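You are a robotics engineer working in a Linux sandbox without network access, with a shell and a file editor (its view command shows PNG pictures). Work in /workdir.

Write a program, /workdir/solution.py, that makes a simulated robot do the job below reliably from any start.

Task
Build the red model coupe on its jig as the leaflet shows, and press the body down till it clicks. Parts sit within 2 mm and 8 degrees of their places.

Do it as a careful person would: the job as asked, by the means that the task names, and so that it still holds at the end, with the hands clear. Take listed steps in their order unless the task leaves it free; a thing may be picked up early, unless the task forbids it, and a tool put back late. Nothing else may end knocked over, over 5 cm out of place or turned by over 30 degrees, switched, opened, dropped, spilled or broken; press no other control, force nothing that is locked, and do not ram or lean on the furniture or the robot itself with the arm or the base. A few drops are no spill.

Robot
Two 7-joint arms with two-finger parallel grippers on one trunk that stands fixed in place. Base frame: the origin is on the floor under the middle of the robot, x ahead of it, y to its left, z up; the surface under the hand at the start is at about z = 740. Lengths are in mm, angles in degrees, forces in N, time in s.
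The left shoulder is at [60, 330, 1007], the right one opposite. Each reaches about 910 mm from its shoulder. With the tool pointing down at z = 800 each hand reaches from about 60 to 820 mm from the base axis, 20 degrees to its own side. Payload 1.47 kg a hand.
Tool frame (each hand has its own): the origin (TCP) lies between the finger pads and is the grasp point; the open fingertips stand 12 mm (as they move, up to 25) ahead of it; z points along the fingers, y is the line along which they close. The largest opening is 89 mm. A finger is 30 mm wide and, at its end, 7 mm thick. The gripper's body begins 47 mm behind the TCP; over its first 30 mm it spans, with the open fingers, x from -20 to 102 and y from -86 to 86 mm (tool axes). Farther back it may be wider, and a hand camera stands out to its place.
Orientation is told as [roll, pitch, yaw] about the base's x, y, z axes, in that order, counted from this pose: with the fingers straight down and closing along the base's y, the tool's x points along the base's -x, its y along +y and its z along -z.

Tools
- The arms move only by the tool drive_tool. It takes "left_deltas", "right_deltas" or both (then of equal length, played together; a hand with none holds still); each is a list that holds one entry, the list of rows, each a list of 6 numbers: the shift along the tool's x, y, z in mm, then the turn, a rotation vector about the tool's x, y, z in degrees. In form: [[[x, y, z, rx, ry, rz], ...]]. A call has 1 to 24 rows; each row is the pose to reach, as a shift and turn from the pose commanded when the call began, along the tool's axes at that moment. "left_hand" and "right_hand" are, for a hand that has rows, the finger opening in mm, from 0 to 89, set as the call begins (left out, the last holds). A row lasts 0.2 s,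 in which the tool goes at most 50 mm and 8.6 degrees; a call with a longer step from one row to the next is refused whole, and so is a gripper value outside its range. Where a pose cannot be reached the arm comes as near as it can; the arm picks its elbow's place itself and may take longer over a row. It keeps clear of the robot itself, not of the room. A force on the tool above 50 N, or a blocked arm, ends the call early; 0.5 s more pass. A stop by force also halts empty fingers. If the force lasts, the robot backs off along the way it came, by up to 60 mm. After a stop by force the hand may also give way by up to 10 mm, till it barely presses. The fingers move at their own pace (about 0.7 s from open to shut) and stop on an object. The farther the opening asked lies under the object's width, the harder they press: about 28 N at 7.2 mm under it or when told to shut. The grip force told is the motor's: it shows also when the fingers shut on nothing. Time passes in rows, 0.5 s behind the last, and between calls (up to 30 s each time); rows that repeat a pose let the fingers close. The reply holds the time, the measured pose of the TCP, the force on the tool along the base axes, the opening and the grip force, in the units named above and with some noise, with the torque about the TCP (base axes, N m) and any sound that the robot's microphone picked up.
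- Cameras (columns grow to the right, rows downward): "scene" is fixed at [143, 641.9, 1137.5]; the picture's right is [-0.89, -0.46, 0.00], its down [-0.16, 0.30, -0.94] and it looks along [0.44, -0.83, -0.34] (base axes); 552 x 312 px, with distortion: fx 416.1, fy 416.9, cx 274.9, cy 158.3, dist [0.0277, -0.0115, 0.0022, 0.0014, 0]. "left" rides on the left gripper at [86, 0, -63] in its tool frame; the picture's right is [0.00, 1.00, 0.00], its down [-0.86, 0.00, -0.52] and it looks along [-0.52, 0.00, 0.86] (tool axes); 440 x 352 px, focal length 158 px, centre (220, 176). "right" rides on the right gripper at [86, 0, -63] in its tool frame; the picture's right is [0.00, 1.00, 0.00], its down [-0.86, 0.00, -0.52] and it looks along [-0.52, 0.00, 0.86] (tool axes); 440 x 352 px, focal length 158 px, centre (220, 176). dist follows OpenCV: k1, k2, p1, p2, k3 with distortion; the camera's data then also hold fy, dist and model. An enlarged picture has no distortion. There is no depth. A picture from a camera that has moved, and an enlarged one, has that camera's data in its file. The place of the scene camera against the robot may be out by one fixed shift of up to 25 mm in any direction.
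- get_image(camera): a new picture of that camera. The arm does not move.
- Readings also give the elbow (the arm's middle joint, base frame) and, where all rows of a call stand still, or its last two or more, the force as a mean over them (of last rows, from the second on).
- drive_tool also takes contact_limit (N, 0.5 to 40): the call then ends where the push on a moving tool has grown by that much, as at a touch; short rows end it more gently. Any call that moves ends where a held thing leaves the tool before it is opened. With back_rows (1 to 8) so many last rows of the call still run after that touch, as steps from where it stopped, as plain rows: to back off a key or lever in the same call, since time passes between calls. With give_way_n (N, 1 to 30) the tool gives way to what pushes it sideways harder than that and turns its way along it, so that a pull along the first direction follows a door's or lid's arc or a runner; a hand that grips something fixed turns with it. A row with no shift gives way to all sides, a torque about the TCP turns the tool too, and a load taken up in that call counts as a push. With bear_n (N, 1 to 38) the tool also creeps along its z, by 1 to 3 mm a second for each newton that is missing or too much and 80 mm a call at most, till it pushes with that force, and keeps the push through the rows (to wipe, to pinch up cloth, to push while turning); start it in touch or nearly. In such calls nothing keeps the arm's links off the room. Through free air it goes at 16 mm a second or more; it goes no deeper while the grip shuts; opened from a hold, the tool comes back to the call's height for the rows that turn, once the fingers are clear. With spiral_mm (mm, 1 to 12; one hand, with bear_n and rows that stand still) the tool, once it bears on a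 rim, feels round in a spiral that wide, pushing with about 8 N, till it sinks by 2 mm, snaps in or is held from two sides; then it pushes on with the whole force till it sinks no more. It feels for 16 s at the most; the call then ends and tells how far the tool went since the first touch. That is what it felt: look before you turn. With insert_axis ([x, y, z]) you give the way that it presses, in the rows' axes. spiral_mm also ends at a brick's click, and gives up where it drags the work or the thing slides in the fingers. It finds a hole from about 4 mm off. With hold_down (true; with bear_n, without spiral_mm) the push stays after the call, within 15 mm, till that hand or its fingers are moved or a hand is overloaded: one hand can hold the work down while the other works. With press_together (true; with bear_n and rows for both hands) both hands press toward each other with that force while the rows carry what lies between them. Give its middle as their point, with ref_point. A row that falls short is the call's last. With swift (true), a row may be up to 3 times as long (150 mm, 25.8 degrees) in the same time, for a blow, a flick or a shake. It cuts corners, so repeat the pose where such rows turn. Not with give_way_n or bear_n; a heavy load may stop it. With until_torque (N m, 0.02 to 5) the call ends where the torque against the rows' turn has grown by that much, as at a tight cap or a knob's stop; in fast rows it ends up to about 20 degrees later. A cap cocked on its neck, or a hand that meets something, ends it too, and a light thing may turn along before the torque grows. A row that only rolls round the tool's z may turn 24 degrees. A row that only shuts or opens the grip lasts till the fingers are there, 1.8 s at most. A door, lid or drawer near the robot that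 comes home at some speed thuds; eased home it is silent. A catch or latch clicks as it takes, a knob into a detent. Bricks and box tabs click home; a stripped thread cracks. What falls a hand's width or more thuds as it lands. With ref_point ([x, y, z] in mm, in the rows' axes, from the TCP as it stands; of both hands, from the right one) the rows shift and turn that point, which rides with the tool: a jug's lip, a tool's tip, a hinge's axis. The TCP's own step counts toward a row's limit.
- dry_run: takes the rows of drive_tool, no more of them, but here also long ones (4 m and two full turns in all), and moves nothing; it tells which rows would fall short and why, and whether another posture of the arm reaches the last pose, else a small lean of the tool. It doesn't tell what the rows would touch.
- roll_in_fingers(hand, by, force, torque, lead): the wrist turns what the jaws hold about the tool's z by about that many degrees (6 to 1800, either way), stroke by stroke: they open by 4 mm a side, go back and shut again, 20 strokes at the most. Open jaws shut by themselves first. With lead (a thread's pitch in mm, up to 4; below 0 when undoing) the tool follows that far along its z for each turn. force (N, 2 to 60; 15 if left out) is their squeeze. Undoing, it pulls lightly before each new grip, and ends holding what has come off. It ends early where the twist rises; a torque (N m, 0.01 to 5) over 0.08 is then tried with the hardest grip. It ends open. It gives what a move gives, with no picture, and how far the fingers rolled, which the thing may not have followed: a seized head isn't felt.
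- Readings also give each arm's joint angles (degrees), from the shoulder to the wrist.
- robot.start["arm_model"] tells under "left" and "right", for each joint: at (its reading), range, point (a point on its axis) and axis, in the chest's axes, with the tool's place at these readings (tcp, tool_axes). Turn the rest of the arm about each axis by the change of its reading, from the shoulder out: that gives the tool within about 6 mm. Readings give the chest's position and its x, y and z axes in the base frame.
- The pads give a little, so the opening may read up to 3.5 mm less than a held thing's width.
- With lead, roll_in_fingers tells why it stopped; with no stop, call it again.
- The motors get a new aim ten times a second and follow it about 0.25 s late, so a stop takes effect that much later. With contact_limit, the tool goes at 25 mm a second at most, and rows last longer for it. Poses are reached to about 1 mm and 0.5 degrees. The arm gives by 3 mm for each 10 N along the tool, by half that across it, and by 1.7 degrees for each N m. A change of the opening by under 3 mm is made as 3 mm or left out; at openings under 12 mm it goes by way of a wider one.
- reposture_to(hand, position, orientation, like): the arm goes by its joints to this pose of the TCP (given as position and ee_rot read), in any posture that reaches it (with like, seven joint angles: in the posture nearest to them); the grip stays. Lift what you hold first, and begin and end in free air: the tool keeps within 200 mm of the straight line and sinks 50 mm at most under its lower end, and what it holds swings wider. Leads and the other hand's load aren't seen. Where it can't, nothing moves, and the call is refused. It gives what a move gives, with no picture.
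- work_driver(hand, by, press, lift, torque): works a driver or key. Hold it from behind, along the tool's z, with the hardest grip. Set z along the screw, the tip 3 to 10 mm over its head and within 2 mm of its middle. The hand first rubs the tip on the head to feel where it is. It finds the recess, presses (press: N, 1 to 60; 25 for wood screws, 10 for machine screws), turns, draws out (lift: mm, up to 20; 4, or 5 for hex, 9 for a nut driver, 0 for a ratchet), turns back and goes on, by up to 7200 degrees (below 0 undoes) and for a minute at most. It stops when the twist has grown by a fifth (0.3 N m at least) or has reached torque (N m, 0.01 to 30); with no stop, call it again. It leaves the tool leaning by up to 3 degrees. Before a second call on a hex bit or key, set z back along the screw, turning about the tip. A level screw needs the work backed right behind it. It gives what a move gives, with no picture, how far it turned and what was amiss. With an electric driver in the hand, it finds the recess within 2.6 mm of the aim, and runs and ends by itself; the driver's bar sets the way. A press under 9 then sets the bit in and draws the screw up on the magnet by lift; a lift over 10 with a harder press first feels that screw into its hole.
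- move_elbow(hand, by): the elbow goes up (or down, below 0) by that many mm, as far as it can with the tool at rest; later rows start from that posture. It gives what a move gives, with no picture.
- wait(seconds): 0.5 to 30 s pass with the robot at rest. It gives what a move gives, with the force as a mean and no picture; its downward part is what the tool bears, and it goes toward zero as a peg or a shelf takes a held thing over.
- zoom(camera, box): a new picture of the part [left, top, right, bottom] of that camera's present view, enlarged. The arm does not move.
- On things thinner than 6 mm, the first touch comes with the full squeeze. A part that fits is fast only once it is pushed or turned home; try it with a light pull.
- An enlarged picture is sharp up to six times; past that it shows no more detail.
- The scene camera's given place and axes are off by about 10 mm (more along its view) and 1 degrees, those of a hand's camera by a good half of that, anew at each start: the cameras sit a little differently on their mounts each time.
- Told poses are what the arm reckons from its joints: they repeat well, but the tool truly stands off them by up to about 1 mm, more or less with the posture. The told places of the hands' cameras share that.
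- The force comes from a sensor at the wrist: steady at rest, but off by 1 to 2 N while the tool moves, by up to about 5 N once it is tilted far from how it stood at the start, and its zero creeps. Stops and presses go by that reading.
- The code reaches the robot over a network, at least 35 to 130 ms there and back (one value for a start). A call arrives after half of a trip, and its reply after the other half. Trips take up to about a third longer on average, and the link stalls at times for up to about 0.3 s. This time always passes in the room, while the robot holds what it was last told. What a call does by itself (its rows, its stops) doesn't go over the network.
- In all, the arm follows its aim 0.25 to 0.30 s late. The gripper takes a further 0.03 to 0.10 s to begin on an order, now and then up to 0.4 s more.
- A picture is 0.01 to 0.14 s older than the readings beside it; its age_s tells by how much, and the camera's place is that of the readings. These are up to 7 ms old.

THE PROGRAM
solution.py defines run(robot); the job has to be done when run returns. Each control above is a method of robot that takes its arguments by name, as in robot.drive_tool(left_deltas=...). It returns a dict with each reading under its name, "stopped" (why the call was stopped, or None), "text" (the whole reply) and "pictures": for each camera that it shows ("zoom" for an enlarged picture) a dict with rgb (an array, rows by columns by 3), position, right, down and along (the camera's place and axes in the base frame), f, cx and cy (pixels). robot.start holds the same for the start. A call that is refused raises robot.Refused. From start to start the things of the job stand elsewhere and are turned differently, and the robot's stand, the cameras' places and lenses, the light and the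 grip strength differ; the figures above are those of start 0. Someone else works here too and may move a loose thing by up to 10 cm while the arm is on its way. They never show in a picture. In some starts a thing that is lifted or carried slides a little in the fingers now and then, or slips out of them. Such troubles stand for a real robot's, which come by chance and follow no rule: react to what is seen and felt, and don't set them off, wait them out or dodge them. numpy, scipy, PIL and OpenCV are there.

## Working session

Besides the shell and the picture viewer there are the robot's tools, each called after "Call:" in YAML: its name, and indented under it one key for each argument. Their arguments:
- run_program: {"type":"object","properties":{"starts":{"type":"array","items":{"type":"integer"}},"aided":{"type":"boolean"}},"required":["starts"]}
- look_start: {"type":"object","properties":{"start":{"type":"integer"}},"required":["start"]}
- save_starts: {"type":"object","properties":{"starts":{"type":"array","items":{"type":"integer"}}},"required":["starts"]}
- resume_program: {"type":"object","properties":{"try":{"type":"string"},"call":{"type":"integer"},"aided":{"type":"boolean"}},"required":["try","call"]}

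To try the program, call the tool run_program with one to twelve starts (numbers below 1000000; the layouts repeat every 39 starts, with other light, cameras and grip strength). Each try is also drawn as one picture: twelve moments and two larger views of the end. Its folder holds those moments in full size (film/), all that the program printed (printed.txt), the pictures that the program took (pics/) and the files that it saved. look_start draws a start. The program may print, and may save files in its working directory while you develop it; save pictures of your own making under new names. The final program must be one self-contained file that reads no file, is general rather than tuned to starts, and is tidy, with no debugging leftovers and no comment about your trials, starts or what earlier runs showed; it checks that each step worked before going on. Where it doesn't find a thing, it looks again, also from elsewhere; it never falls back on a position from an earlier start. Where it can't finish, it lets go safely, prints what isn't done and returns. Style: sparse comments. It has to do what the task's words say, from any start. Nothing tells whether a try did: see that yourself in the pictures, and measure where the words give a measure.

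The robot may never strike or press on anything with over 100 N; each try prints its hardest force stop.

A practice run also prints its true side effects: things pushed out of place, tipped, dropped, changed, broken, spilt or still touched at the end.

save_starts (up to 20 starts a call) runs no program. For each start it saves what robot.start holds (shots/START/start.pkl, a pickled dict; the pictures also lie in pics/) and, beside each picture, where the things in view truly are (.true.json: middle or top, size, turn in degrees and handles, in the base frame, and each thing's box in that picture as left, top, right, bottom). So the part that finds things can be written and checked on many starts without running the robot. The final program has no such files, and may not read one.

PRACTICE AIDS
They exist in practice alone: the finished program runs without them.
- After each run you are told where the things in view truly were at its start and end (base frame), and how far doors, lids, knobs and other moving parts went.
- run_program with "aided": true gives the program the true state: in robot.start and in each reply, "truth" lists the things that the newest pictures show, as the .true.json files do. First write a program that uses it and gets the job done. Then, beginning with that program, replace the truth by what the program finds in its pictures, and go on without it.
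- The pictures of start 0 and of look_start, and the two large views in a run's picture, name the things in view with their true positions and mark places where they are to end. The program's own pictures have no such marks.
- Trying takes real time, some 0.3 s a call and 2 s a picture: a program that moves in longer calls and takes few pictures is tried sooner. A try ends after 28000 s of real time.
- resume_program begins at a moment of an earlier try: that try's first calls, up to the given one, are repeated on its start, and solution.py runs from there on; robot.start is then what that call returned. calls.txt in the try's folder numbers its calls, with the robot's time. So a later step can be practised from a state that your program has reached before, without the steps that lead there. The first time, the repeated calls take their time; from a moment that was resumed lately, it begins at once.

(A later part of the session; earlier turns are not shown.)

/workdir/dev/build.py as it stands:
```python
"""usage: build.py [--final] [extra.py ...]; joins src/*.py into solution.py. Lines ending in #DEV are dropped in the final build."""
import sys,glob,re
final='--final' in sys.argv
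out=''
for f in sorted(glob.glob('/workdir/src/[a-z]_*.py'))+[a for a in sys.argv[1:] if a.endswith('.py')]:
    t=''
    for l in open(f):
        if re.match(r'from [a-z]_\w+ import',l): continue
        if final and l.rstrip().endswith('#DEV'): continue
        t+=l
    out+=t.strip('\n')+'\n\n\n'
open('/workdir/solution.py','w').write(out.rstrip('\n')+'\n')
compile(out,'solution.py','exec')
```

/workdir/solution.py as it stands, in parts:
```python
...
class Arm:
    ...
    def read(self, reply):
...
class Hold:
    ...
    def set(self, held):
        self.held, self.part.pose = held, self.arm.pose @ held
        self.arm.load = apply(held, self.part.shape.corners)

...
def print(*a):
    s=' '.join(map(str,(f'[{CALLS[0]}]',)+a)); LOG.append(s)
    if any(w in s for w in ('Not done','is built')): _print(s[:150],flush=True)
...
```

View /workdir/runs/041_start185/film.png

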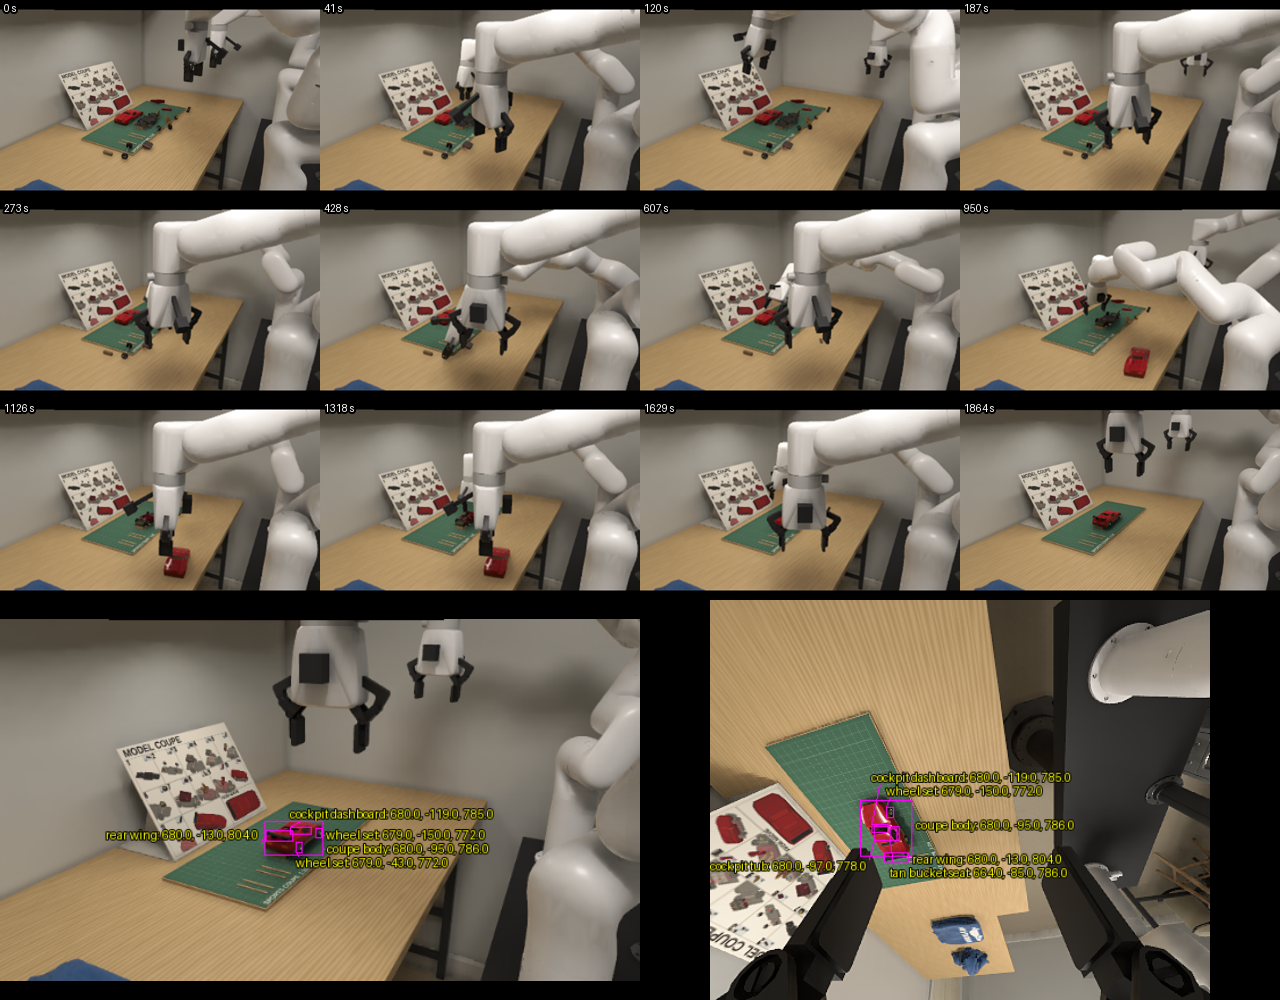

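```bash
cd /workdir; python3 dev/build.py --final; wc solution.py; awk '{ if (length($0) > 150) print FILENAME": "FNR": "length($0) }' solution.py | wc -l; grep -n "DEV\|open(\|pickle\|TODO\|note(" solution.py; sed -n 1,420p solution.py
```

```text
  2167  14150 115836 solution.py
5
1389:            for spot in itertools.islice((spot for spot in spots if is_open(kind, spot)), wanted.count(kind) + spare):
1393:                    fits.append(max(((other, *fit_at(other, other.stances[:ways], spot, views, jig)) for other in rivals if is_open(other, spot)),
1397:    def is_open(kind, spot):
"""Builds the model coupe: finds each part by fitting its shape to the hand cameras' pictures, then fits it."""
import copy
import itertools
import math
from collections import namedtuple
from contextlib import suppress
from functools import cached_property

import cv2
import numpy as np
from scipy.optimize import least_squares
from scipy.spatial import ConvexHull, cKDTree
from scipy.spatial.transform import Rotation

# ---------------------------------------------------------------- geometry (mm, degrees, 4 x 4 poses)

inv = np.linalg.inv
norm = np.linalg.norm
UP = np.array([0.0, 0.0, 1.0])


def shift(x=0.0, y=0.0, z=0.0):
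    pose = np.eye(4)
    pose[:3, 3] = x, y, z
    return pose


def twist(step):
    """The pose of a shift and a rotation vector."""
    pose = shift(*step[:3])
    pose[:3, :3] = cv2.Rodrigues(np.radians(np.asarray(step[3:6], float)))[0]
    return pose


def untwist(pose):
    return np.r_[pose[:3, 3], Rotation.from_matrix(pose[:3, :3]).as_rotvec(degrees=True)]


def turn(x=0.0, y=0.0, z=0.0):
    return twist([0, 0, 0, x, y, z])


def nudge(pose, step):
    """The pose shifted along, and turned on the spot about, the outer axes."""
    moved = turn(*step[3:6]) @ pose
    moved[:3, 3] = pose[:3, 3] + step[:3]
    return moved


def close(pose, other, distance, degrees):
    step = untwist(inv(pose) @ other)
    return norm(step[:3]) < distance and norm(step[3:]) < degrees


def apply(pose, points):
    return np.asarray(points, float) @ pose[:3, :3].T + pose[:3, 3]


def unit(v):
    return v / np.maximum(norm(v, axis=-1, keepdims=True), 1e-9)


def angle(a, b):
    return float(np.degrees(np.arccos(np.clip(unit(a) @ unit(b), -1, 1))))


def heading(v):
    return np.degrees(np.arctan2(v[..., 1], v[..., 0]))


def box(x0, x1, y0, y1, z0, z1):
    return np.array(list(itertools.product((x0, x1), (y0, y1), (z0, z1))), float)


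def both_sides(points):
    """The points with their mirror images across y = 0."""
    return np.vstack([points, np.multiply(points, [1, -1, 1])])


def lathe(axis, centre, profile, facets=24):
    """A round solid; the profile holds (place along the axis, radius) pairs."""
    a = np.arange(facets) * 2 * np.pi / facets
    points = np.vstack([np.c_[np.full(facets, h), r * np.cos(a), r * np.sin(a)] for h, r in profile])
    return np.roll(points, "xyz".index(axis), axis=1) + centre


# The ranges of log(red / green), log(green / blue) and log brightness against the mat's
PAINTS = dict(black=((-0.1, 0.1), (-0.1, 0.12), (-9, 0.1)), steel=((-0.2, 0.2), (-0.1, 0.2), (-0.6, 9)),
              bronze=((-0.2, 0.17), (0.0, 0.45), (-0.7, 9)), red=((0.4, 9), (-0.4, 0.2), (-9, 9)),
              tan=((0.25, 0.6), (0.3, 1.0), (-9, 9)), yellow=((-0.05, 0.22), (0.48, 9), (-0.5, 9)), any=((-9, 9),) * 3)
MAT_TRAITS, WOOD_TRAITS = (-0.33, 0.15, 0.0), (0.12, 0.22, 0.4)


class Shape:
    """Convex solids as (corners, paint), and outlines drawn on them as (corners, normal), sampled for fitting."""

    def __init__(self, solids, outlines=(), step=1.2):
        self.solids = [np.asarray(corners, float) for corners, _ in solids]
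        self.corners = np.vstack(self.solids + [corners for corners, _ in outlines])
        low, high = self.corners.min(0), self.corners.max(0)
        self.middle = (low + high) / 2
        self.radius = norm(self.corners - self.middle, axis=1).max()
        hulls = [ConvexHull(corners) for corners in self.solids]
        planes = [np.unique(hull.equations.round(5), axis=0) for hull in hulls]
        self.planes = np.vstack(planes).astype(np.float32)
        self.first_plane = np.cumsum([0] + [len(p) for p in planes[:-1]])
        paints = [paint for _, paint in solids]
        self._sample_edges(hulls, paints, outlines, step)
        self._sample_skin(hulls, paints, 1.5 * step)
        self.cloud = np.vstack([self.points[self.sharp], self.skin[::2], self.points[~self.sharp][::3]])

    def _sample_edges(self, hulls, paints, outlines, step):
        edges, base = [], 0
        for hull, paint in zip(hulls, paints):
            normals = hull.equations[:, :3]
            for i, k in itertools.product(range(len(normals)), range(3)):
                j = hull.neighbors[i, k]
                if paint and i < j and normals[i] @ normals[j] < 0.99999:
                    a, b = np.delete(hull.simplices[i], k) + base
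                    edges.append((a, b, normals[i], normals[j], normals[i] @ normals[j] < 0.6))
            base += len(hull.points)
        for corners, normal in outlines:
            n, normal = len(corners), unit(np.array(normal, float))
            edges += [(base + i, base + (i + 1) % n, normal, normal, True) for i in range(n if n > 2 else 1)]
            base += n
        a, b, left, right, sharp = (np.array(column) for column in zip(*edges))
        length = norm(self.corners[b] - self.corners[a], axis=1)
        counts = np.floor(length / step + 0.5).astype(int)
        edge = np.repeat(np.arange(len(counts)), counts)
        share = np.concatenate([(np.arange(n) + 0.5) / n for n in counts])[:, None]
        points = self.corners[a[edge]] * (1 - share) + self.corners[b[edge]] * share
        probes = (left + right, left - right / 2, right - left / 2)
        bare = np.all([self.distance(points + 0.12 * probe[edge]) > 0.02 for probe in probes], axis=0)
        drawn = a[edge] >= sum(map(len, self.solids))
        bare |= drawn
        edge = edge[bare]
        self.points = points[bare]
        self.lifted = self.points + 1.5 * left[edge] * drawn[bare, None]
        self.tangents = unit(self.corners[b[edge]] - self.corners[a[edge]])
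        self.left, self.right, self.sharp = left[edge], right[edge], sharp[edge]

    def _sample_skin(self, hulls, paints, step):
        triangles = np.vstack([hull.points[hull.simplices] for hull in hulls])
        normals = np.vstack([hull.equations[:, :3] for hull in hulls])
        paint = np.concatenate([[list(PAINTS).index(p or "any")] * len(hull.simplices) for hull, p in zip(hulls, paints)])
        area = np.cumsum(norm(np.cross(triangles[:, 1] - triangles[:, 0], triangles[:, 2] - triangles[:, 0]), axis=1)) / 2
        face = np.searchsorted(area, np.arange(0, area[-1], step ** 2))
        rng = np.random.default_rng(0)
        face = rng.permutation(face)
        points = np.einsum("nk,nkd->nd", rng.dirichlet([1, 1, 1], len(face)), triangles[face])
        bare = self.distance(points + 0.05 * normals[face]) > 0.02
        self.skin, self.normals, self.paint = points[bare], normals[face][bare], paint[face][bare]

    def distance(self, points):
        """How far the points lie outside, at least; below zero inside."""
        heights = np.asarray(points, np.float32) @ self.planes[:, :3].T + self.planes[:, 3]
        return np.maximum.reduceat(heights, self.first_plane, axis=1).min(1)

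    def hides(self, points, eye, margin=-0.03):
        """Which of the points have this shape between them and the eye."""
        near = np.asarray(points, np.float32) @ self.planes[:, :3].T + self.planes[:, 3] - margin
        far = (self.planes[:, :3] @ eye + self.planes[:, 3] - margin).astype(np.float32)
        cut = near / np.where(near == far, 1e-9, near - far)
        enters = np.maximum.reduceat(np.where(near > 0, np.where(far > 0, 2, cut), 0), self.first_plane, axis=1)
        leaves = np.minimum.reduceat(np.where((near <= 0) & (far > 0), cut, 1), self.first_plane, axis=1)
        return (enters < leaves).any(1)

    def edges_seen(self, eye, most=400):
        sight = unit(eye - self.points)
        a, b = (sight * self.left).sum(1), (sight * self.right).sum(1)
        seen = np.flatnonzero(np.where(self.sharp, np.maximum(a, b) > 0.12, a * b < 0))
        if len(seen) > most:
            seen = seen[np.linspace(0, len(seen) - 1, most).astype(int)]
        return seen[~self.hides(self.lifted[seen], eye)]

    def skin_seen(self, eye, most=200):
        facing = (unit(eye - self.skin) * self.normals).sum(1)
        seen = np.flatnonzero(facing > 0.15 + 0.8 * (np.arange(len(facing)) % 8) / 8)[:most]
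        return seen[~self.hides(self.skin[seen], eye)]


# ---------------------------------------------------------------- the kit's shapes (x forward, y left, z up)

SIDES = (1, -1)
TABLE_HEIGHT = 740.0
MAT_Z, TABLE_Z = -17.8, -27.8  # from the top of the floor pan
BOARD_BOUNDS = np.array([[-294.1, -99.9], [295.9, 180.1]])
LEAFLET_HALF_WIDTH, LEAFLET_SLOPE = 212.0, 0.544


def beyond_board(points):
    """How far points, in the jig's frame, lie outside the board along its x and y."""
    return np.maximum(BOARD_BOUNDS[0] - points[..., :2], points[..., :2] - BOARD_BOUNDS[1])


def peg(x, y, z, height=5.7, radius=1.5):
    return lathe("z", (x, y, z), [(-0.3, radius), (0.61 * height, radius), (height, 0.3 * radius)], 12)


def across(section, y0, y1):
    """A section in x and z, drawn out along y."""
    return [(x, y, z) for x, z in section for y in (y0, y1)]


def loop(half):
    return np.vstack([half, np.multiply(half, [1, -1, 1])[::-1]])


def pan_shape():
    solids = [both_sides([(x, y, z) for x, y in ((-90, 27), (84.8, 27), (92.4, 20)) for z in (-1.6, 0)]),
              box(-32, 38, -34.75, 34.75, -1.9, 0), box(-32, 38, -39.4, 39.4, -3.15, -1.9),
              box(-33.2, -31.3, -12, 12, -0.5, 3.2), box(37.3, 39.2, -12, 12, -0.5, 3.2), peg(75, 0, 0, 8.6, 2.1)]
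    solids += [peg(x, y, 0, 7, 1.7) for x, y in ((-82, 10), (-82, -4), (-66, 7), (-40, 0))]
    jaw = np.array([(1.75, -0.5), (1.75, 6.3), (3.95, 8.9), (4.9, 8.9), (4.9, -0.5)])
    for side in SIDES:
        for x in (-51, 56):
            solids += [across(jaw * [way, 1] + [x, 0], 23.1 * side, 26.9 * side) for way in SIDES]
            solids.append(box(x - 2, x + 2, 23.1 * side, 26.9 * side, -0.5, 2.65))
        for x in (-19, 21):
            solids.append([(x + dx, y * side, z) for dx in (-6, 6) for y, z in ((32.9, -0.5), (32.9, 5), (34.7, 1.6), (34.7, -0.5))])
    return Shape([(solid, "black") for solid in solids] + [(box(-87, 87, -22, 22, MAT_Z, -1), None)])


def axle_shape():
    tyre = np.array([(28.5, 11.75), (29.9, 13), (37.1, 13), (38.5, 11.75)])
    solids = [(lathe("y", (0, 0, 0), tyre * [side, 1], 32), "black") for side in SIDES]
    solids.append((lathe("y", (0, 0, 0), [(-30, 1.5), (30, 1.5)], 12), "steel"))
    return Shape(solids, [(lathe("y", (0, 0, 0), [(38.5 * side, 8.85)]), (0, side, 0)) for side in SIDES])


def engine_shape():
    solids = [(box(-18, 18, -17.8, 17.8, 8.2, 14.9), "steel"), (box(6.2, 18.25, -11.8, 11.8, 0, 8.3), "steel"),
              (box(-18.4, -1.2, -11.8, 11.8, 0, 8.3), "steel"), (lathe("x", (0, 0, 11.1), [(17, 3.2), (19.6, 3.2)], 16), "black")]
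    for side in SIDES:
        solids.append((box(-14.4, 15, 17 * side, 20.15 * side, 9.3, 14.1), "red"))
        solids += [(peg(x, 10 * side, 14.9, 5.15, 1.4), "steel") for x in (-8.65, 9.4)]
    return Shape(solids, step=1.0)


def plenum_shape():
    ribs = [(box(-12.05, 12.05, y - 0.44, y + 0.44, 8, 9.1), "red") for y in (-2.4, 0, 2.4)]
    holes = [(lathe("z", (9 * side, 0, 0), [(0, 1.75)], 14), -UP) for side in SIDES]
    flutes = [([(x + half, 5.55 * side, z) for z in (0.6, 6.6)], (0, side, -0.7))  # they hardly show from above
              for x in np.arange(-11, 12, 4.4) for half in (-0.8, 0.8) for side in SIDES]
    return Shape([(box(-15.05, 15.05, -5.55, 5.55, 0, 9), "steel")] + ribs, holes + flutes, step=0.8)


def silencer_shape():
    pipes = [(lathe("x", (0, y, 4.85), [(-5, 1.5), (-7.45, 1.5)], 12), "steel") for y in (-17.5, -8.05, 8.05, 17.5)]
    straps = [([(-5.6, y * side, 12), (5.6, y * side, 12)], UP) for y in (12.7, 13.45) for side in SIDES]
    return Shape([(box(-5.6, 5.6, -21.05, 21.05, 0, 11.95), "bronze")] + pipes, straps, step=0.8)


def spare_shape():
    tyre = lathe("z", (0, 0, 0), [(0, 10.1), (1, 11), (7.2, 11), (8, 10.2)], 32)
    return Shape([(tyre, "black"), (lathe("z", (0, 0, 0), [(-0.05, 7.05), (8.1, 7.05)]), "yellow")], step=0.8)


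def tub_shape():
    wall = [(-33.95, 0), (-33.95, 19.95), (33.95, 9.8), (33.95, 0)]
    solids = [box(-33.95, 33.95, -32.25, 32.25, 0, 1.8), box(-33.95, -31.9, -32.25, 32.25, 0, 19.9),
              box(18.15, 33.95, -32.25, 32.25, 0, 9.75), box(-32.5, 19, -3.3, 3.3, 0.5, 6.25), peg(25.5, 13.9, 9.75), peg(25.5, -21.3, 9.75)]
    solids += [across(wall, 30.6 * side, 32.25 * side) for side in SIDES]
    pockets = [(loop([(-20.2, 10.05, 1.9), (4.1, 10.05, 1.9)]) + [0, 16 * side, 0], UP) for side in SIDES]
    return Shape([(solid, "red") for solid in solids], pockets)


def seat_shape():
    base = both_sides([(x * end, y, z) for x, y in ((11.1, 9.67), (11.7, 9.07)) for end in SIDES for z in (0, 3.25)])
    cushion = both_sides([(x, y, z) for x, y in ((-9, 9.1), (10.05, 9.1), (11.5, 7.65)) for z in (3, 4.5)])
    bolster = np.vstack([box(-7, 9.8, 6.6, 9.4, 4.4, 4.4), box(-7, 8.35, 7.9, 8.5, 5.8, 5.8)])
    lean = shift(-10.43, 0, 3.45) @ turn(y=-16.9)
    back = both_sides([(x, y, z) for y, z in ((9.2, -0.5), (9.2, 16.8), (7.8, 18.2)) for x in (0, 2.95)])
    head = both_sides([(x, y, z) for y, z in ((6.4, 18), (6.4, 26.8), (4.75, 28.45)) for x in (0.75, 3.5)])
    flank = np.vstack([box(2.85, 2.85, 7.2, 9.2, 0, 17), box(5.3, 5.3, 7.95, 8.55, 0, 13.5)])
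    solids = [base, cushion, apply(lean, back), apply(lean, head)]
    solids += [solid * [1, side, 1] for solid in (bolster, apply(lean, flank)) for side in SIDES]
    return Shape([(solid, "tan") for solid in solids], step=0.8)


def dashboard_shape():
    cowl = across([(-7.05, 8.7), (1.05, 8.7)], 8.25, 23.5) + across([(-7.5, 12.25), (-1.2, 12.25)], 8.7, 23.2)
    wheel = apply(shift(-10.7, 16, 7.7) @ turn(y=4.7), lathe("x", (0, 0, 0), [(-0.3, 7.15), (0.3, 7.15)]))
    vents = [(loop([(-6.05, 2.17, 3.75), (-6.05, 2.17, 6.2)]) + [0, y, 0], (-1, 0, 0)) for y in (-23.7, -5.7, -0.2, 5.3)]
    return Shape([(box(-6.02, 6.02, -29, 29, 0, 8.8), "red"), (cowl, "red"), (wheel, "any")], vents, step=1.0)


def wing_shape():
    solids = [across([(-7.9, 10.7), (-7.9, 9.2), (7.3, 8.25), (7.3, 7.45), (0, 9.8)], -33.2, 33.2)]
    for side in SIDES:
        solids += [box(-8.8, 7.8, 33.1 * side, 34.08 * side, 4.1, 12.7), box(-5.73, 5.73, 11.65 * side, 20.3 * side, 0, 8.2)]
    return Shape([(solid, "black") for solid in solids], step=1.0)


def body_shape():
    # x; half width at the sill; half width and height at the waist and at the shoulder; height of the deck
    stations = [(-92.4, 32.2, 35.3, 15, 32.2, 26.1, 27.8), (-79.1, 34.9, 40.2, 16.8, 37.3, 29.3, 30),
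                (-44, 39.5, 41.2, 16.5, 38.4, 30.1, 33), (-19.9, 38.5, 40.2, 15, 37.1, 29, 29),
                (10.9, 37.5, 38.8, 12, 35, 26, 27), (36.5, 37.8, 39.3, 16, 33.1, 27.3, 27.3),
                (57.9, 37.8, 39.6, 22.3, 33, 24, 24), (83.7, 31.2, 33.1, 9.7, 31.8, 17, 17), (94.5, 18.8, 21.5, 7, 21.5, 9.7, 11.1)]
    ribs = [both_sides([(x, sill, 0), (x, waist, low), (x, shoulder, high), (x, 8, deck)])
            for x, sill, waist, low, shoulder, high, deck in stations]
    solids = [np.vstack(pair) for pair in zip(ribs, ribs[1:])]
    solids.append(both_sides([(-40, 29.1, 29.9), (-17.4, 25.3, 39.2), (12.6, 23.8, 39.1), (35, 27.5, 28.1), (-20, 35, 27),
                              (15, 34, 25), (-40, 30, 25), (37, 29, 22), (-15, 8, 40.6), (11, 8, 40.6)]))
    outlines = [(loop([(-35, 22.95, 34.25), (-19.25, 22.5, 40.35)]), (-0.35, 0, 1)),
                (loop([(15.3, 22.95, 38.7), (35, 27.85, 28.05)]), (0.55, 0, 1)),
                (loop([(38.75, 19.75, 27.4), (61.1, 16.65, 23.4), (79.2, 11.2, 17.05)]), (0.2, 0, 1))]
    window = np.array([(-18.9, 36.6, 28.5), (-18.9, 26.6, 39.15), (10.95, 25.9, 38.55), (14.75, 26.8, 37.5), (14.85, 34.95, 25.75)])
    for side in SIDES:
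        solids += [box(-85.85, -74.3, 11.65 * side, 20.35 * side, 27, 31), peg(-78, 16 * side, 31, 6)]
        outlines.append((window * [1, side, 1], (0, side, 0.8)))
    return Shape([(solid, "red") for solid in solids], outlines, step=2.0)


def board_shape():
    (x0, y0), (x1, y1) = BOARD_BOUNDS
    rails = [(box(x - 2, x + 2, -72, 8, MAT_Z - 1, MAT_Z + 3.3), "any") for x in (-245.6, -222.5, -170.6, -147.5)]
    return Shape([(box(x0, x1, y0, y1, TABLE_Z, MAT_Z), "any")] + rails, step=2.5)


PAN, BOARD = pan_shape(), board_shape()
MAT = Shape([(box(*(BOARD_BOUNDS + [[2.5], [-2.5]]).T.ravel(), MAT_Z - 0.1, MAT_Z), "any")], step=6.0)
LEAFLET = Shape([(across([(0, 0), (270 * LEAFLET_SLOPE, 270), (160, 0)], -LEAFLET_HALF_WIDTH, LEAFLET_HALF_WIDTH), "any")], step=3.0)
LEAFLET_FOOT = Shape([(across([(0, 0.5), (2.5, 5), (3, 0)], -210.5, 210.5), "steel")]
                     + [(across([(0, 0.5), (33, 60), (33, 59)], 204.5 * side, 210.5 * side), "steel") for side in SIDES], step=2.0)

# ---------------------------------------------------------------- the gripper's shape (tool axes)

CAMERA = shift(86, 0, -63) @ turn(y=-31.08) @ turn(z=90)
WIDEST = 89.0


def plate(half, round_off, y0, y1, z0, z1):
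    corner = [(half - round_off * (1 - np.cos(a)), z1 - round_off * (1 - np.sin(a))) for a in np.radians([0, 30, 60, 90])]
    return across([(x * side, z) for x, z in corner + [(half, z0)] for side in SIDES], y0, y1)


FINGER = Shape([(plate(16.2, 3, 1.9, 6.8, -28, -0.3), "black"), (plate(14.9, 2.4, 0, 2, -28, -0.9), "black"),
                (plate(7.7, 5, 6.6, 14, -28, -7.4), "black"), (box(-16.3, 16.3, -0.05, 6.9, -39, -27), None),
                (box(-7.8, 7.8, 6, 14.1, -39, -27), None), (box(-16, 16, 3, 19, -60, -38), None),
                (box(-16, 16, -15, 50, -120, -58), None)], step=1.0)
PALM = np.array([(-21, 24, 0, 86, -95, -46), (-42, 42, 0, 55, -280, -80), (-62, -30, 0, 25, -135, -85),
                 (20, 90, 0, 8, -135, -75), (70, 112, 0, 17, -100, -50)], float)


def tip_reach(opening):
    """How far the fingertips stand ahead of the TCP; the fingers swing on links."""
    return np.sqrt(55.0 ** 2 - (opening / 2 - 9.0) ** 2) - 30.05


def finger_poses(tool, opening):
    return [tool @ turn(z=way) @ shift(0, opening / 2, tip_reach(opening)) for way in (0, 180)]


def hand_boxes(narrow, wide):
    """The room that the hand takes between two openings, as ranges of x, |y| and z; the fingers come first."""
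    tip, inner, outer = max(tip_reach(narrow), tip_reach(wide)), narrow / 2, wide / 2
    return np.vstack([[(-16.2, 16.2, inner, outer + 6.8, -50, tip - 2), (-14.3, 14.3, inner, outer + 6.8, -50, tip),
                       (-7.7, 7.7, inner, outer + 14, -50, tip - 7.4), (-16, 16, inner, outer + 28, -50, tip - 38)], PALM])


def hand_corners(narrow, wide):
    return both_sides(np.vstack([box(*ranges) for ranges in hand_boxes(narrow, wide)]))


def room_around(tools, boxes, cloud):
    """For each pose of the tool, the distance from the boxes to the nearest point of the cloud."""
    room = np.full(len(tools), 99.0)
    for first in range(0, len(tools) * (len(cloud) > 0), 32):
        some = tools[first:first + 32]
        x, y, z = (np.float32(some[:, :3, i] @ cloud.T - (some[:, :3, i] * some[:, :3, 3]).sum(1)[:, None]) for i in range(3))
        y = abs(y)
        for x0, x1, y0, y1, z0, z1 in boxes.tolist():
            squares = (x - x.clip(x0, x1)) ** 2 + (y - y.clip(y0, y1)) ** 2 + (z - z.clip(z0, z1)) ** 2
            room[first:first + 32] = np.minimum(room[first:first + 32], np.sqrt(squares.min(1)))
    return room


# ---------------------------------------------------------------- fitting shapes to pictures


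def sample(image, pixels):
    pixels = np.asarray(pixels, np.float32)
    flat = pixels.reshape(len(pixels), -1, 2)
    values = cv2.remap(image, flat, None, cv2.INTER_LINEAR, borderMode=cv2.BORDER_REPLICATE)
    return values.reshape(pixels.shape[:-1] + image.shape[2:])


def to_bytes(shares):
    return np.uint8(255 * shares + 0.5)


def disc(width):
    return cv2.getStructuringElement(cv2.MORPH_ELLIPSE, (width, width))


def greenish(tone):
    red, green, blue = cv2.split(tone)
    return (green - (red + blue) / 2 > 0.11) & (green > red + 0.08) & (green > blue - 0.08)


class View:
    """A picture, its camera's pose, and the (shape, pose) pairs known to stand in the way."""

    def __init__(self, picture):
        self.rgb = np.ascontiguousarray(picture["rgb"], np.uint8)
        self.focal = picture["f"]
        self.centre = np.array([picture["cx"], picture["cy"]]) - 0.5
        self.size = np.array(self.rgb.shape[1::-1])
        self.pose = self.given = shift(*picture["position"])
        self.given[:3, :3] = Rotation.from_matrix(np.c_[picture["right"], picture["down"], picture["along"]]).as_matrix()
        self.tone = np.log(cv2.GaussianBlur(self.rgb.astype(np.float32), (0, 0), 0.8) + 20)
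        self.blockers = []
        self.source = None  # the view that this one was redrawn from
        self.paints = None
        self.credit = np.ones((1, 1), np.float32)  # low where edges are the background's own

    @cached_property
    def plain(self):
```

```bash
cd /workdir; cat > dev/lint.py <<'EOF'
import ast,re,collections
src=open('/workdir/solution.py').read(); t=ast.parse(src)
loads=collections.Counter(); attrs=collections.Counter(); stores=collections.Counter()
for n in ast.walk(t):
    if isinstance(n,ast.Name) and isinstance(n.ctx,ast.Load): loads[n.id]+=1
    if isinstance(n,ast.Attribute): (attrs if isinstance(n.ctx,ast.Load) else stores)[n.attr]+=1
for n in t.body:
    names=[]
    if isinstance(n,(ast.FunctionDef,ast.ClassDef)): names=[n.name]
    elif isinstance(n,ast.Assign): names=[x.id for tt in n.targets for x in ast.walk(tt) if isinstance(x,ast.Name)]
    elif isinstance(n,(ast.Import,ast.ImportFrom)): names=[(a.asname or a.name) for a in n.names]
    for x in names:
        if not loads[x] and x!='run': print('unused global',x)
    if isinstance(n,ast.ClassDef):
        for m in n.body:
            if isinstance(m,ast.FunctionDef) and not attrs[m.name] and not m.name.startswith('__'): print('unused method',n.name,m.name)
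for a in stores:
    if not attrs[a]: print('attr never read',a)
import builtins
glob={x.id for n in t.body if isinstance(n,ast.Assign) for tt in n.targets for x in ast.walk(tt) if isinstance(x,ast.Name)}|{n.name for n in t.body if isinstance(n,(ast.FunctionDef,ast.ClassDef))}|{(a.asname or a.name) for n in t.body if isinstance(n,(ast.Import,ast.ImportFrom)) for a in n.names}
funcs=[n for n in t.body if isinstance(n,ast.FunctionDef)]+[m for n in t.body if isinstance(n,ast.ClassDef) for m in n.body if isinstance(m,ast.FunctionDef)]
for f in funcs:
    st={x.id for x in ast.walk(f) if isinstance(x,ast.Name) and isinstance(x.ctx,ast.Store)}|{a.arg for x in ast.walk(f) if isinstance(x,ast.arguments) for a in x.args+x.kwonlyargs+[y for y in (x.vararg,x.kwarg) if y]}|{x.name for x in ast.walk(f) if isinstance(x,(ast.FunctionDef,ast.ExceptHandler)) and x.name and x is not f}
    ld={x.id for x in ast.walk(f) if isinstance(x,ast.Name) and isinstance(x.ctx,ast.Load)}
    for x in st-ld-{'_','self'}: print('unused local',f.name,x)
    for x in ld-st-glob-set(dir(builtins)): print('undefined',f.name,x)
EOF
python3 dev/lint.py; awk '{print length($0)}' solution.py | sort -n | tail -5; grep -n "print(" solution.py
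```

```text
unused local set_down cost
151
151
152
153
157
1597:                print(f"Trying again: {setback}.")
2059:                print(f"The {part.kind.name} is out of its place.")
2150:                print(f"Trying again: {setback}.")
2164:        print("The coupe is built and its body has clicked home.")
2166:        print(f"Not done: {trouble}. Still to be fitted: {', '.join(step.kind.name for step in builder.steps_left())}.")
```

```bash
cd /workdir; sed -n 420,885p solution.py
```

```text
    def plain(self):
        """The tones with the bright lines wiped off the green mat."""
        depth = apply(inv(self.pose), self.on_level(self.size / 2, TABLE_HEIGHT))[2]
        opened = cv2.morphologyEx(self.tone, cv2.MORPH_OPEN, disc(2 * int(1.2 * self.focal / max(depth, 100) + 1.8) + 1))
        return np.where(greenish(opened)[..., None], opened, self.tone)

    @property
    def eye(self):
        return self.pose[:3, 3]

    def pixels(self, camera_points):
        return self.centre + self.focal * camera_points[..., :2] / np.maximum(camera_points[..., 2:], 1)

    def project(self, points):
        return self.pixels(apply(inv(self.pose), points))

    def rays(self, pixels):
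        flat = (np.asarray(pixels, float) - self.centre) / self.focal
        return flat @ self.pose[:3, :2].T + self.pose[:3, 2]

    def on_level(self, pixels, z):
        rays = self.rays(pixels)
        return self.eye + rays * (z - self.eye[2]) / np.minimum(rays[..., 2:], -1e-3)

    def silhouette(self, solids, pose, grow=0):
        mask = np.zeros(self.rgb.shape[:2], np.uint8)
        for corners in solids:
            pixels = np.clip(self.project(apply(pose, corners)), -1e4, 1e4)
            cv2.fillConvexPoly(mask, cv2.convexHull(pixels.round().astype(np.int32)), 1)
        return cv2.dilate(mask, disc(2 * grow + 1)) > 0

    def shows(self, points, border=4):
        pixels = self.project(points)
        seen = ((pixels > border) & (pixels < self.size - 1 - border)).all(1)
        if self.source:
            seen &= self.source.shows(points, 1)
        for shape, pose in self.blockers:
            if seen.any():
                local = inv(pose)
                ends, eye = apply(local, points[seen]), apply(local, self.eye)
                if norm(np.cross(unit(ends - eye), shape.middle - eye), axis=1).min() < shape.radius:
                    seen[seen] = ~shape.hides(ends, eye)
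        return seen


class Edges:
    """The edges that a shape shows from a pose, each paired with the likeliest edge of the picture near it."""

    def __init__(self, shape, view, pose, reach, most=400):
        index = shape.edges_seen(apply(inv(pose), view.eye), most)
        self.expected = len(index)
        self.index = index[view.shows(apply(pose, shape.points[index]))]
        self.points = shape.points[self.index]
        self.view = view
        in_camera = inv(view.pose) @ pose
        pixels = view.pixels(apply(in_camera, self.points))
        along = view.pixels(apply(in_camera, self.points + shape.tangents[self.index])) - pixels
        self.scale = view.focal / max(apply(in_camera, shape.middle)[2], 40)
        self.length = np.minimum(norm(along, axis=1) / self.scale, 1)
        along = unit(along)
        self.across = along[:, ::-1] * [1, -1]
        self.length *= self._loneliness(pixels.astype(np.float32))
        self.offset, self.strength = self._search(view.plain if reach > 1 else view.tone, pixels, along, max(int(reach * self.scale), 2) + 1)
        self.found = pixels + self.across * self.offset[:, None]

    def _loneliness(self, pixels):
        """Edges too close together to be told apart count for less."""
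        x, y = (column[:, None] - column for column in pixels.T)
        near = x * x + y * y < 10
        in_line = abs(x * self.across[:, :1] + y * self.across[:, 1:]) < 0.7
        return ((near & in_line).sum(1) / near.sum(1)) ** 1.5

    def _search(self, tone, pixels, along, steps):
        if not len(pixels):
            return np.zeros(0), np.zeros(0)
        offsets = np.arange(-steps - 1, steps + 2)
        line = pixels[:, None] + self.across[:, None] * offsets[:, None]
        strip = sample(tone, line[:, :, None] + along[:, None, None] * np.array([-2.0, 0, 2.0])[:, None])
        mean = strip.mean(2)
        rise = norm(mean[:, 2:] - mean[:, :-2], axis=2) / 2
        sideways = norm(strip[:, 1:-1, 2] - strip[:, 1:-1, 0], axis=2) / 4
        clean = np.maximum(rise - 1.5 * sideways - 0.006, 0)[:, 1:-1]
        before, here, after = rise[:, :-2], rise[:, 1:-1], rise[:, 2:]
        strength = clean / (clean + 0.04) * ((here >= before) & (here > after)) * sample(self.view.credit, line[:, 2:-2])
        best = (strength * np.exp(-(offsets[2:-2] / steps) ** 2)).argmax(1)
        at = np.arange(len(best)), best
        fine = (after[at] - before[at]) / np.maximum(2 * (2 * here[at] - before[at] - after[at]), 1e-6)
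        return offsets[2:-2][best] + np.clip(fine, -0.5, 0.5), strength[at]

    def misses(self, pose):
        return ((self.view.project(apply(pose, self.points)) - self.found) * self.across).sum(1)

    def weights(self, misses, spread):
        return self.length * self.strength / (1 + (misses / spread) ** 2) ** 2


def adjust(layout, slack, reaches, start=None, most=400):
    """Finds the numbers for which layout(numbers), a list of (shape, view, pose), best covers the pictures' edges.

    slack is how far each number is thought to lie from zero; reaches are the search widths of the rounds."""
    slack = np.asarray(slack, float)
    numbers = np.zeros(len(slack)) if start is None else np.array(start, float)
    for reach in reaches:
        items = layout(numbers)
        varied = [layout(numbers + step) for step in 0.01 * np.eye(len(slack))]
        terms = []
        for i, (shape, view, pose) in enumerate(items):
            edges = Edges(shape, view, pose, reach, most)
            misses = edges.misses(pose)
            slopes = np.array([edges.misses(other[i][2]) - misses for other in varied]).T / 0.01
            terms.append((edges, misses, slopes))
        change = np.zeros(len(slack))
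        for share in (0.9, 0.6, 0.4, 0.3):
            matrix, vector = np.diag(slack ** -2.0), -numbers / slack ** 2
            for edges, misses, slopes in terms:
                spread = max(share * reach * edges.scale, 1.0)
                weighted = slopes.T * edges.weights(misses + slopes @ change, spread) / (1 + 0.3 * spread ** 2)
                matrix, vector = matrix + weighted @ slopes, vector - weighted @ misses
            change = np.linalg.solve(matrix, vector)
        numbers = numbers + change
    return numbers


def refine(shape, views, pose, reaches=(3, 2, 1.2, 0.7, 0.5), slack=(5, 5, 5, 10, 10, 10), most=400, axes=np.eye(4)):
    """The pose nearby that fits best; the slack is along and about the given axes, set in the shape's middle."""
    pivot = axes.copy()
    pivot[:3, 3] = apply(pose, shape.middle)
    rest = inv(pivot) @ pose

    def layout(step):
        moved = pivot @ twist(step) @ rest
        return [(shape, view, moved) for view in views]
    return pivot @ twist(adjust(layout, slack, reaches, most=most)) @ rest


def edge_tally(shape, views, pose):
    """How much of the shape's visible outline lies on edges of the pictures, and how much there is of it."""
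    got = due = 0.0
    for view in views:
        edges = Edges(shape, view, pose, 0.6, 900)
        got += edges.weights(edges.offset, max(0.6 * edges.scale, 2.0)).sum()
        due += max(edges.length.sum(), 0.15 * edges.expected)
    return got, max(due, 1)


def edge_support(shape, views, pose):
    return np.divide(*edge_tally(shape, views, pose))


def edge_gain(shape, views, pose):
    """Like the support, but of two poses that fit, the one that explains more edges wins."""
    return np.dot(edge_tally(shape, views, pose), (1, -0.35))


class Evidence:
    """Blurred maps of a picture's edges by direction, laid level around a point: for trying many poses fast."""

    DIRECTIONS = 12

    def __init__(self, view, point, radius, grain):
        self.view, self.grain = view, grain
        self.width = int(2.6 * radius / grain) + 8
        self.corner = point - np.array([1, 1, 0]) * grain * self.width / 2
        line = np.arange(self.width) * grain
        pixels = view.project(self.corner + np.dstack(np.meshgrid(line, line, 0)))
        blur = 0.4 * grain * view.focal / max(apply(inv(view.pose), point)[2], 40)
        tone = sample(view.plain if blur < 0.6 else cv2.GaussianBlur(view.plain, (0, 0), blur), pixels)
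        dx, dy = cv2.Sobel(tone, -1, 1, 0) / 8, cv2.Sobel(tone, -1, 0, 1) / 8
        xx, yy, xy = (dx * dx).sum(2), (dy * dy).sum(2), (dx * dy).sum(2)
        rise = np.maximum(np.sqrt(xx + yy) - 0.012, 0)
        strength, direction = rise / (rise + 0.05) * sample(view.credit, pixels), np.arctan2(2 * xy, xx - yy)
        layers = (cv2.dilate(strength * np.exp(4 * np.cos(direction - 2 * np.pi * k / self.DIRECTIONS) - 4), np.ones((3, 3)))
                  for k in range(self.DIRECTIONS))
        self.edges = np.array([to_bytes(cv2.GaussianBlur(layer, (0, 0), 1.0)) for layer in layers])
        self.edges[:, ((pixels < 0) | (pixels > view.size - 1)).any(2)] = to_bytes(0.15)
        self.paints = None if view.paints is None else np.array([sample(layer, pixels) for layer in view.paints])

    def cells(self, points):
        eye = self.view.eye
        level = eye + (points - eye) * (eye[2] - self.corner[2]) / np.maximum(eye[2] - points[..., 2:], 1)
        return (level - self.corner)[..., :2] / self.grain

    def _sums(self, maps, layer, points, moves):
        seen = self.view.shows(points, -np.inf)
        cells = self.cells(points[seen]).round().astype(int)
        flat = (layer[seen] * self.width + cells[:, 1]) * self.width + cells[:, 0]
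        return maps.take(flat[:, None] + moves, mode="clip").sum(0) / 255, max(seen.sum(), 0.3 * len(seen))

    def tally(self, shape, pose, shifts):
        """For each shift of the pose, the evidence found; and the most there could be."""
        middle = apply(pose, shape.middle)
        moves = (self.cells(middle + shifts) - self.cells(middle)).round().astype(int) @ [1, self.width]
        index = shape.edges_seen(apply(inv(pose), self.view.eye), 130)
        points = apply(pose, shape.points[index])
        along = self.cells(points + shape.tangents[index] @ pose[:3, :3].T) - self.cells(points)
        layer = (np.arctan2(along[:, 0], -along[:, 1]) * self.DIRECTIONS / np.pi).round().astype(int) % self.DIRECTIONS
        got, due = self._sums(self.edges, layer, points, moves)
        if self.paints is None:
            return got, due
        index = shape.skin_seen(apply(inv(pose), self.view.eye), 70)
        painted, skin = self._sums(self.paints, shape.paint[index], apply(pose, shape.skin[index]), moves)
        return got * (0.3 + 0.7 * painted / max(skin, 1)), due


def lattice(half, step, heights=(0.0,)):
    line = np.arange(-(half // step), half // step + 1) * step
    return np.array(list(itertools.product(line, line, heights)))


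def search(shape, views, poses, shifts, grain=0.7, keep=4, lifts=None):
    """The few best of all the poses at all the shifts, best first; lifts(pose) adds a height to each shift."""
    middles = np.array([apply(pose, shape.middle) for pose in poses])
    radius = shape.radius + norm(shifts, axis=1).max() + norm(middles - middles.mean(0), axis=1).max()
    maps = [Evidence(view, middles.mean(0), radius, grain) for view in views]
    found = []
    for pose in poses:
        moves = shifts + np.outer(lifts(pose), UP) if lifts else shifts
        got, due = (sum(column) for column in zip(*(evidence.tally(shape, pose, moves) for evidence in maps)))
        found.append((got.max() / max(due, 1), shift(*moves[got.argmax()]) @ pose))
    return [pose for _, pose in sorted(found, key=lambda pair: -pair[0])[:keep]]


def best_fit(shape, views, poses, shifts, slack, axes=np.eye(4), expected=None):
    """The expected pose, refined, unless a search finds one that fits the close views clearly better."""
    guesses = [poses[0] if expected is None else expected] + search(shape, views, poses, shifts, max(shape.radius / 130, 0.25), 3)
    fits = [refine(shape, views, pose, (1.0, 0.6, 0.4, 0.3), slack, 300, axes) for pose in guesses]
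    got, due = np.array([edge_tally(shape, views, pose) for pose in fits]).T
    got[0] += np.clip(13, 0.03 * due[0], 0.15 * due[0])
    return fits[np.argmax(got / np.maximum(due, due[0]))]  # a pose gains nothing by hiding edges


# ---------------------------------------------------------------- the arms

DOWN = turn(y=180)


class Stuck(Exception):
    """The job cannot go on."""


class Setback(Exception):
    """A step went wrong and is to be begun again."""


class OutOfReach(Setback):
    """Another pose may serve."""


def tool_pose(position, yaw=0.0, pitch=0.0):
    return shift(*position) @ turn(z=yaw) @ turn(y=-pitch) @ DOWN


def lean_of(tools):
    return np.degrees(np.arccos(np.clip(-tools[..., 2, 2], -1, 1)))


def yaw_of(tools):
    """The yaw that is left once the tool's lean is undone."""
    return heading(-tools[..., :2, 0] - tools[..., :2, 2] * tools[..., 2:3, 0] / (1.000001 - tools[..., 2:3, 2]))


class Arm:
    def __init__(self, robot, side):
        self.robot, self.side = robot, side
        self.sign = 1 if side == "left" else -1
        self.model = robot.start["arm_model"][side]
        self.shoulder = np.add(robot.start["chest position"], self.model["point"][0])
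        self.mount = np.eye(4)  # the camera's true pose in its told one
        self.offset = np.zeros(3)  # brings this arm's readings into the frame that both arms share
        self.load = np.zeros((0, 3))  # the corners of what it holds
        self.barred = []  # poses that it failed to reach
        self.heard = ""
        self.lens = View(robot.start["pictures"][side])
        self.bias_terms = np.c_[np.diag([0.1, 0.1, 1, 0.1, 0.1, 0.1]), np.zeros(6)]
        self.read(robot.start)
        self.reconcile(self.lens)
        self.told_aim, self.arrivals = self.told, 1

    def read(self, reply):
        self.reply, self.fresh = reply, not reply["stopped"]
        self.heard += str(reply.get("heard", ""))
        self.opening, self.squeeze, self.joints = (reply[f"{self.side}_{name}"] for name in ("opening", "grip_force", "joint angles"))
        self.force = np.array(reply[f"{self.side}_contact_force"], float)
        roll, pitch, yaw = reply[f"{self.side}_ee_rot"]
        self.told = shift(*reply[f"{self.side}_position"]) @ turn(z=yaw) @ turn(y=pitch) @ turn(x=roll) @ DOWN
        return reply

    def reconcile(self, view):
        """Pictures tell the tool's place otherwise than readings do: by a shift fixed in the room and one fixed on the hand."""
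        gap = (view.given @ inv(CAMERA) - self.told)[:3, 3]
        self.bias_terms = np.vstack([self.bias_terms, np.c_[np.eye(3), self.told[:3, :3], gap]])
        self.room_bias, self.hand_bias = np.linalg.lstsq(self.bias_terms[:, :6], self.bias_terms[:, 6], rcond=None)[0].reshape(2, 3)
        self.fresh = False

    def place(self, view):
        view.tool = shift(*self.offset - self.room_bias) @ view.given @ inv(CAMERA) @ shift(*-self.hand_bias)
        view.pose = view.tool @ CAMERA @ self.mount

    @property
    def pose(self):
        return shift(*self.offset) @ self.told

    @property
    def aim(self):
        """The pose last commanded, which the next rows start from."""
        return shift(*self.offset) @ self.told_aim

    @property
    def bend(self):
        """How far the hand hangs down from the forearm's line; near zero the wrist is about to flip, below it has."""
        return min(self.joints[5], self.joints[5] * np.cos(np.radians(self.joints[4])))

    def tool_at(self, joints):
        """The tool's pose at these joint angles."""
        def in_chest(readings):
            pose = np.vstack([np.transpose([*self.model["tool_axes"], self.model["tcp"]]), [0, 0, 0, 1]])
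            for point, axis, change in zip(self.model["point"][::-1], self.model["axis"][::-1], np.subtract(readings, self.model["at"])[::-1]):
                pose = shift(*point) @ turn(*change * np.array(axis)) @ inv(shift(*point)) @ pose
            return pose
        return self.pose @ inv(in_chest(self.joints)) @ in_chest(joints)

    def stretch(self, tools):
        """The distance from shoulder to wrist."""
        axis = tools[..., :3, 2]
        to_wrist = tools[..., :3, 3] - 247 * axis - self.shoulder
        axial = (to_wrist * axis).sum(-1)
        return np.hypot(axial, norm(np.cross(to_wrist, axis), axis=-1) - 76)

    def bearing(self, tools):
        return heading(tools[..., :3, 3] - 150 * tools[..., :3, 2] - self.shoulder)

    def wrist_turn(self, tools):
        """From 0 to 360; the last joint's stops lie at both ends."""
        return (yaw_of(tools) - self.bearing(tools)) % 360

    def strain(self, tools):
        """Zero for an easy pose, infinite for one out of reach."""
        stretch, wound = self.stretch(tools), abs(self.wrist_turn(tools) - 180)
        inward = -(unit(tools[..., :2, 3] - self.shoulder[:2]) * tools[..., :2, 2]).sum(-1)
        nearness = np.maximum([(stretch - 600) / 36, (310 - stretch) / 50, (wound - 140) / 26, (inward - 0.2) / 0.5], 0)
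        reached = nearness.max(0) < 1
        for pose in self.barred:
            reached &= (abs(tools - pose)[..., :3, :] > (0.12, 0.12, 0.12, 45)).any((-1, -2))
        return np.where(reached, (nearness ** 2).sum(0), np.inf)

    def drive(self, poses, opening=None, **options):
        """Tells whether the rows ran to their end."""
        if opening is not None:
            options[f"{self.side}_hand"] = float(np.clip(opening, 0, WIDEST))
        rows = np.array([untwist(inv(self.aim) @ pose) for pose in poses])
        stopped = self.read(self.robot.drive_tool(**{f"{self.side}_deltas": [rows.tolist()]}, **options))["stopped"]
        self.told_aim, start = self.told_aim @ twist(rows[-1]), self.told_aim
        if stopped:  # the aim is left on the rows' line, as far along as the tool got
            line = np.vstack([np.linspace(a, b, 30) for a, b in zip([0 * rows[0], *rows], rows)])
            self.told_aim = start @ twist(line[norm(line - untwist(inv(start) @ self.told), axis=1).argmin()])
            self.arrivals = 0
        if not close(self.aim, self.pose, 2.5 + 0.7 * norm(self.force), 2):
            self.told_aim, self.arrivals = self.told, 1
        return not stopped

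    def arrive(self):
        """At rest in free air the tool stands, on average, where it is aimed."""
        self.arrivals = min(self.arrivals + 1, 10)
        self.told_aim = self.told_aim @ twist(untwist(inv(self.aim) @ self.pose) / self.arrivals)

    def leg(self, start, goal, stride=35.0):
        """Even steps from one pose to another, turning the way that keeps the wrist off its stops."""
        lean0, lean1 = (unit(np.cross(-UP, tool[:3, 2])) * lean_of(tool) for tool in (start, goal))
        yaw = yaw_of(start)
        swing = (yaw_of(goal) - yaw + 180) % 360 - 180
        wound = 180 + self.sign * self.joints[6] + swing + self.bearing(start) - self.bearing(goal)
        swing += 360 * round((self.wrist_turn(goal) - wound) / 360)
        count = int(max(norm((goal - start)[:3, 3]) / stride, np.hypot(swing, norm(lean1 - lean0)) / 6.5)) + 1
        return [shift(*(start + (goal - start) * t)[:3, 3]) @ turn(*(lean0 + (lean1 - lean0) * t)) @ turn(z=yaw + swing * t) @ DOWN
                for t in np.arange(1, count + 1) / count]

    def move(self, *goals, opening=None, stride=40.0, **options):
        """Goes through the poses and comes to rest; tells whether it got there."""
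        path = [self.aim]
        for goal in goals:
            step = untwist(inv(path[-1]) @ goal)
            count = int(max(norm(step[:3]) / stride, norm(step[3:]) / 7.5)) + 1
            path += [path[-1] @ twist(step * t) for t in np.arange(1, count + 1) / count]
        path = path[1:] + 3 * path[-1:]
        for first in range(0, len(path), 24):
            if not close(self.aim, path[first], 49, 8.5) or not self.drive(path[first:first + 24], opening, **options):
                return False
        return close(self.pose, goals[-1], 4, 3)

    def glide(self, *goals, **options):
        """Moves through free air; tells whether it got there."""
        if self.move(*goals, **options):
            self.arrive()
            return True
        if self.reply["stopped"]:
            raise Setback(f"the {self.side} arm was stopped on its way")
        return False

    def reposture(self, goal, like):
        """Goes by the joints to the posture nearest to the given one; tells whether the robot found a way."""
        told = shift(*-self.offset) @ goal
        orientation = Rotation.from_matrix((told @ DOWN)[:3, :3]).as_euler("xyz", degrees=True)
        try:
            self.read(self.robot.reposture_to(hand=self.side, position=told[:3, 3].tolist(), orientation=orientation.tolist(), like=like.tolist()))
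        except self.robot.Refused:
            return False
        self.told_aim, self.arrivals = (told, 5) if close(told, self.told, 2.5, 2) else (self.told, 1)
        return True

    def grip(self, opening):
        self.drive([self.aim] * 2, opening)

    def zoom(self, pixel, half_height):
        half = np.clip(half_height, self.lens.size[1] / 12, self.lens.size[1] / 2) * self.lens.size / self.lens.size[1]
        pixel = np.clip(pixel, half, self.lens.size - half)
        window = np.r_[pixel - half, pixel + half].round().astype(int).tolist()
        for _ in range(5):  # the arm may still be creeping
            view = View(self.robot.zoom(camera=self.side, box=window)["pictures"]["zoom"])
            if self.fresh:
                self.reconcile(view)
            self.place(view)
            before, self.told = self.told, shift(*-self.offset) @ view.tool
            if close(before, self.told, 0.28, 0.18):
                break
        view.opening = self.opening
        view.blockers = [(FINGER, pose) for pose in finger_poses(view.tool, self.opening)]
        return view

    def look(self, points, border=4.0):
        """An enlarged picture that holds the points."""
        in_camera = apply(inv(self.pose @ CAMERA @ self.mount), points)
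        pixels = self.lens.pixels(in_camera)
        low, high = pixels.min(0), pixels.max(0)
        half = ((high - low) / 2 / self.lens.size).max() * self.lens.size[1]
        return self.zoom((low + high) / 2, half + border * self.lens.focal / max(in_camera[:, 2].mean(), 50))

    def look_wide(self):
        return self.zoom(self.lens.size / 2, self.lens.size[1] / 2)

    def viewpoint(self, eye, yaw, pitch=0.0):
        """The tool's pose that puts the camera at the eye."""
        return tool_pose(eye, yaw, pitch) @ shift(*-CAMERA[:3, 3])

    def eased(self, tool, pivot):
        """The pose tipped about the pivot, toward the shoulder, as far as the reach demands."""
        axis = unit(np.cross(pivot - self.shoulder, UP))
        tools = np.array([shift(*pivot) @ turn(*axis * tip) @ shift(*-pivot) @ tool for tip in range(0, 40, 3)])
        return tools[np.argmin(self.strain(tools) + 0.1 * np.arange(len(tools)))]


# ---------------------------------------------------------------- what is on the table, and the ways round it

WORK_AREA = 600.0  # to either side of the jig; a wall may stand beyond


class Part:
    def __init__(self, kind, pose):
        self.kind, self.shape, self.pose = kind, kind.shape, pose
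        self.step = None  # that it was fitted in
        self.failed_grips = []
        self.clarity = 0.0  # how well its edges showed at the last close look

    @property
    def middle(self):
        return apply(self.pose, self.shape.middle)
```

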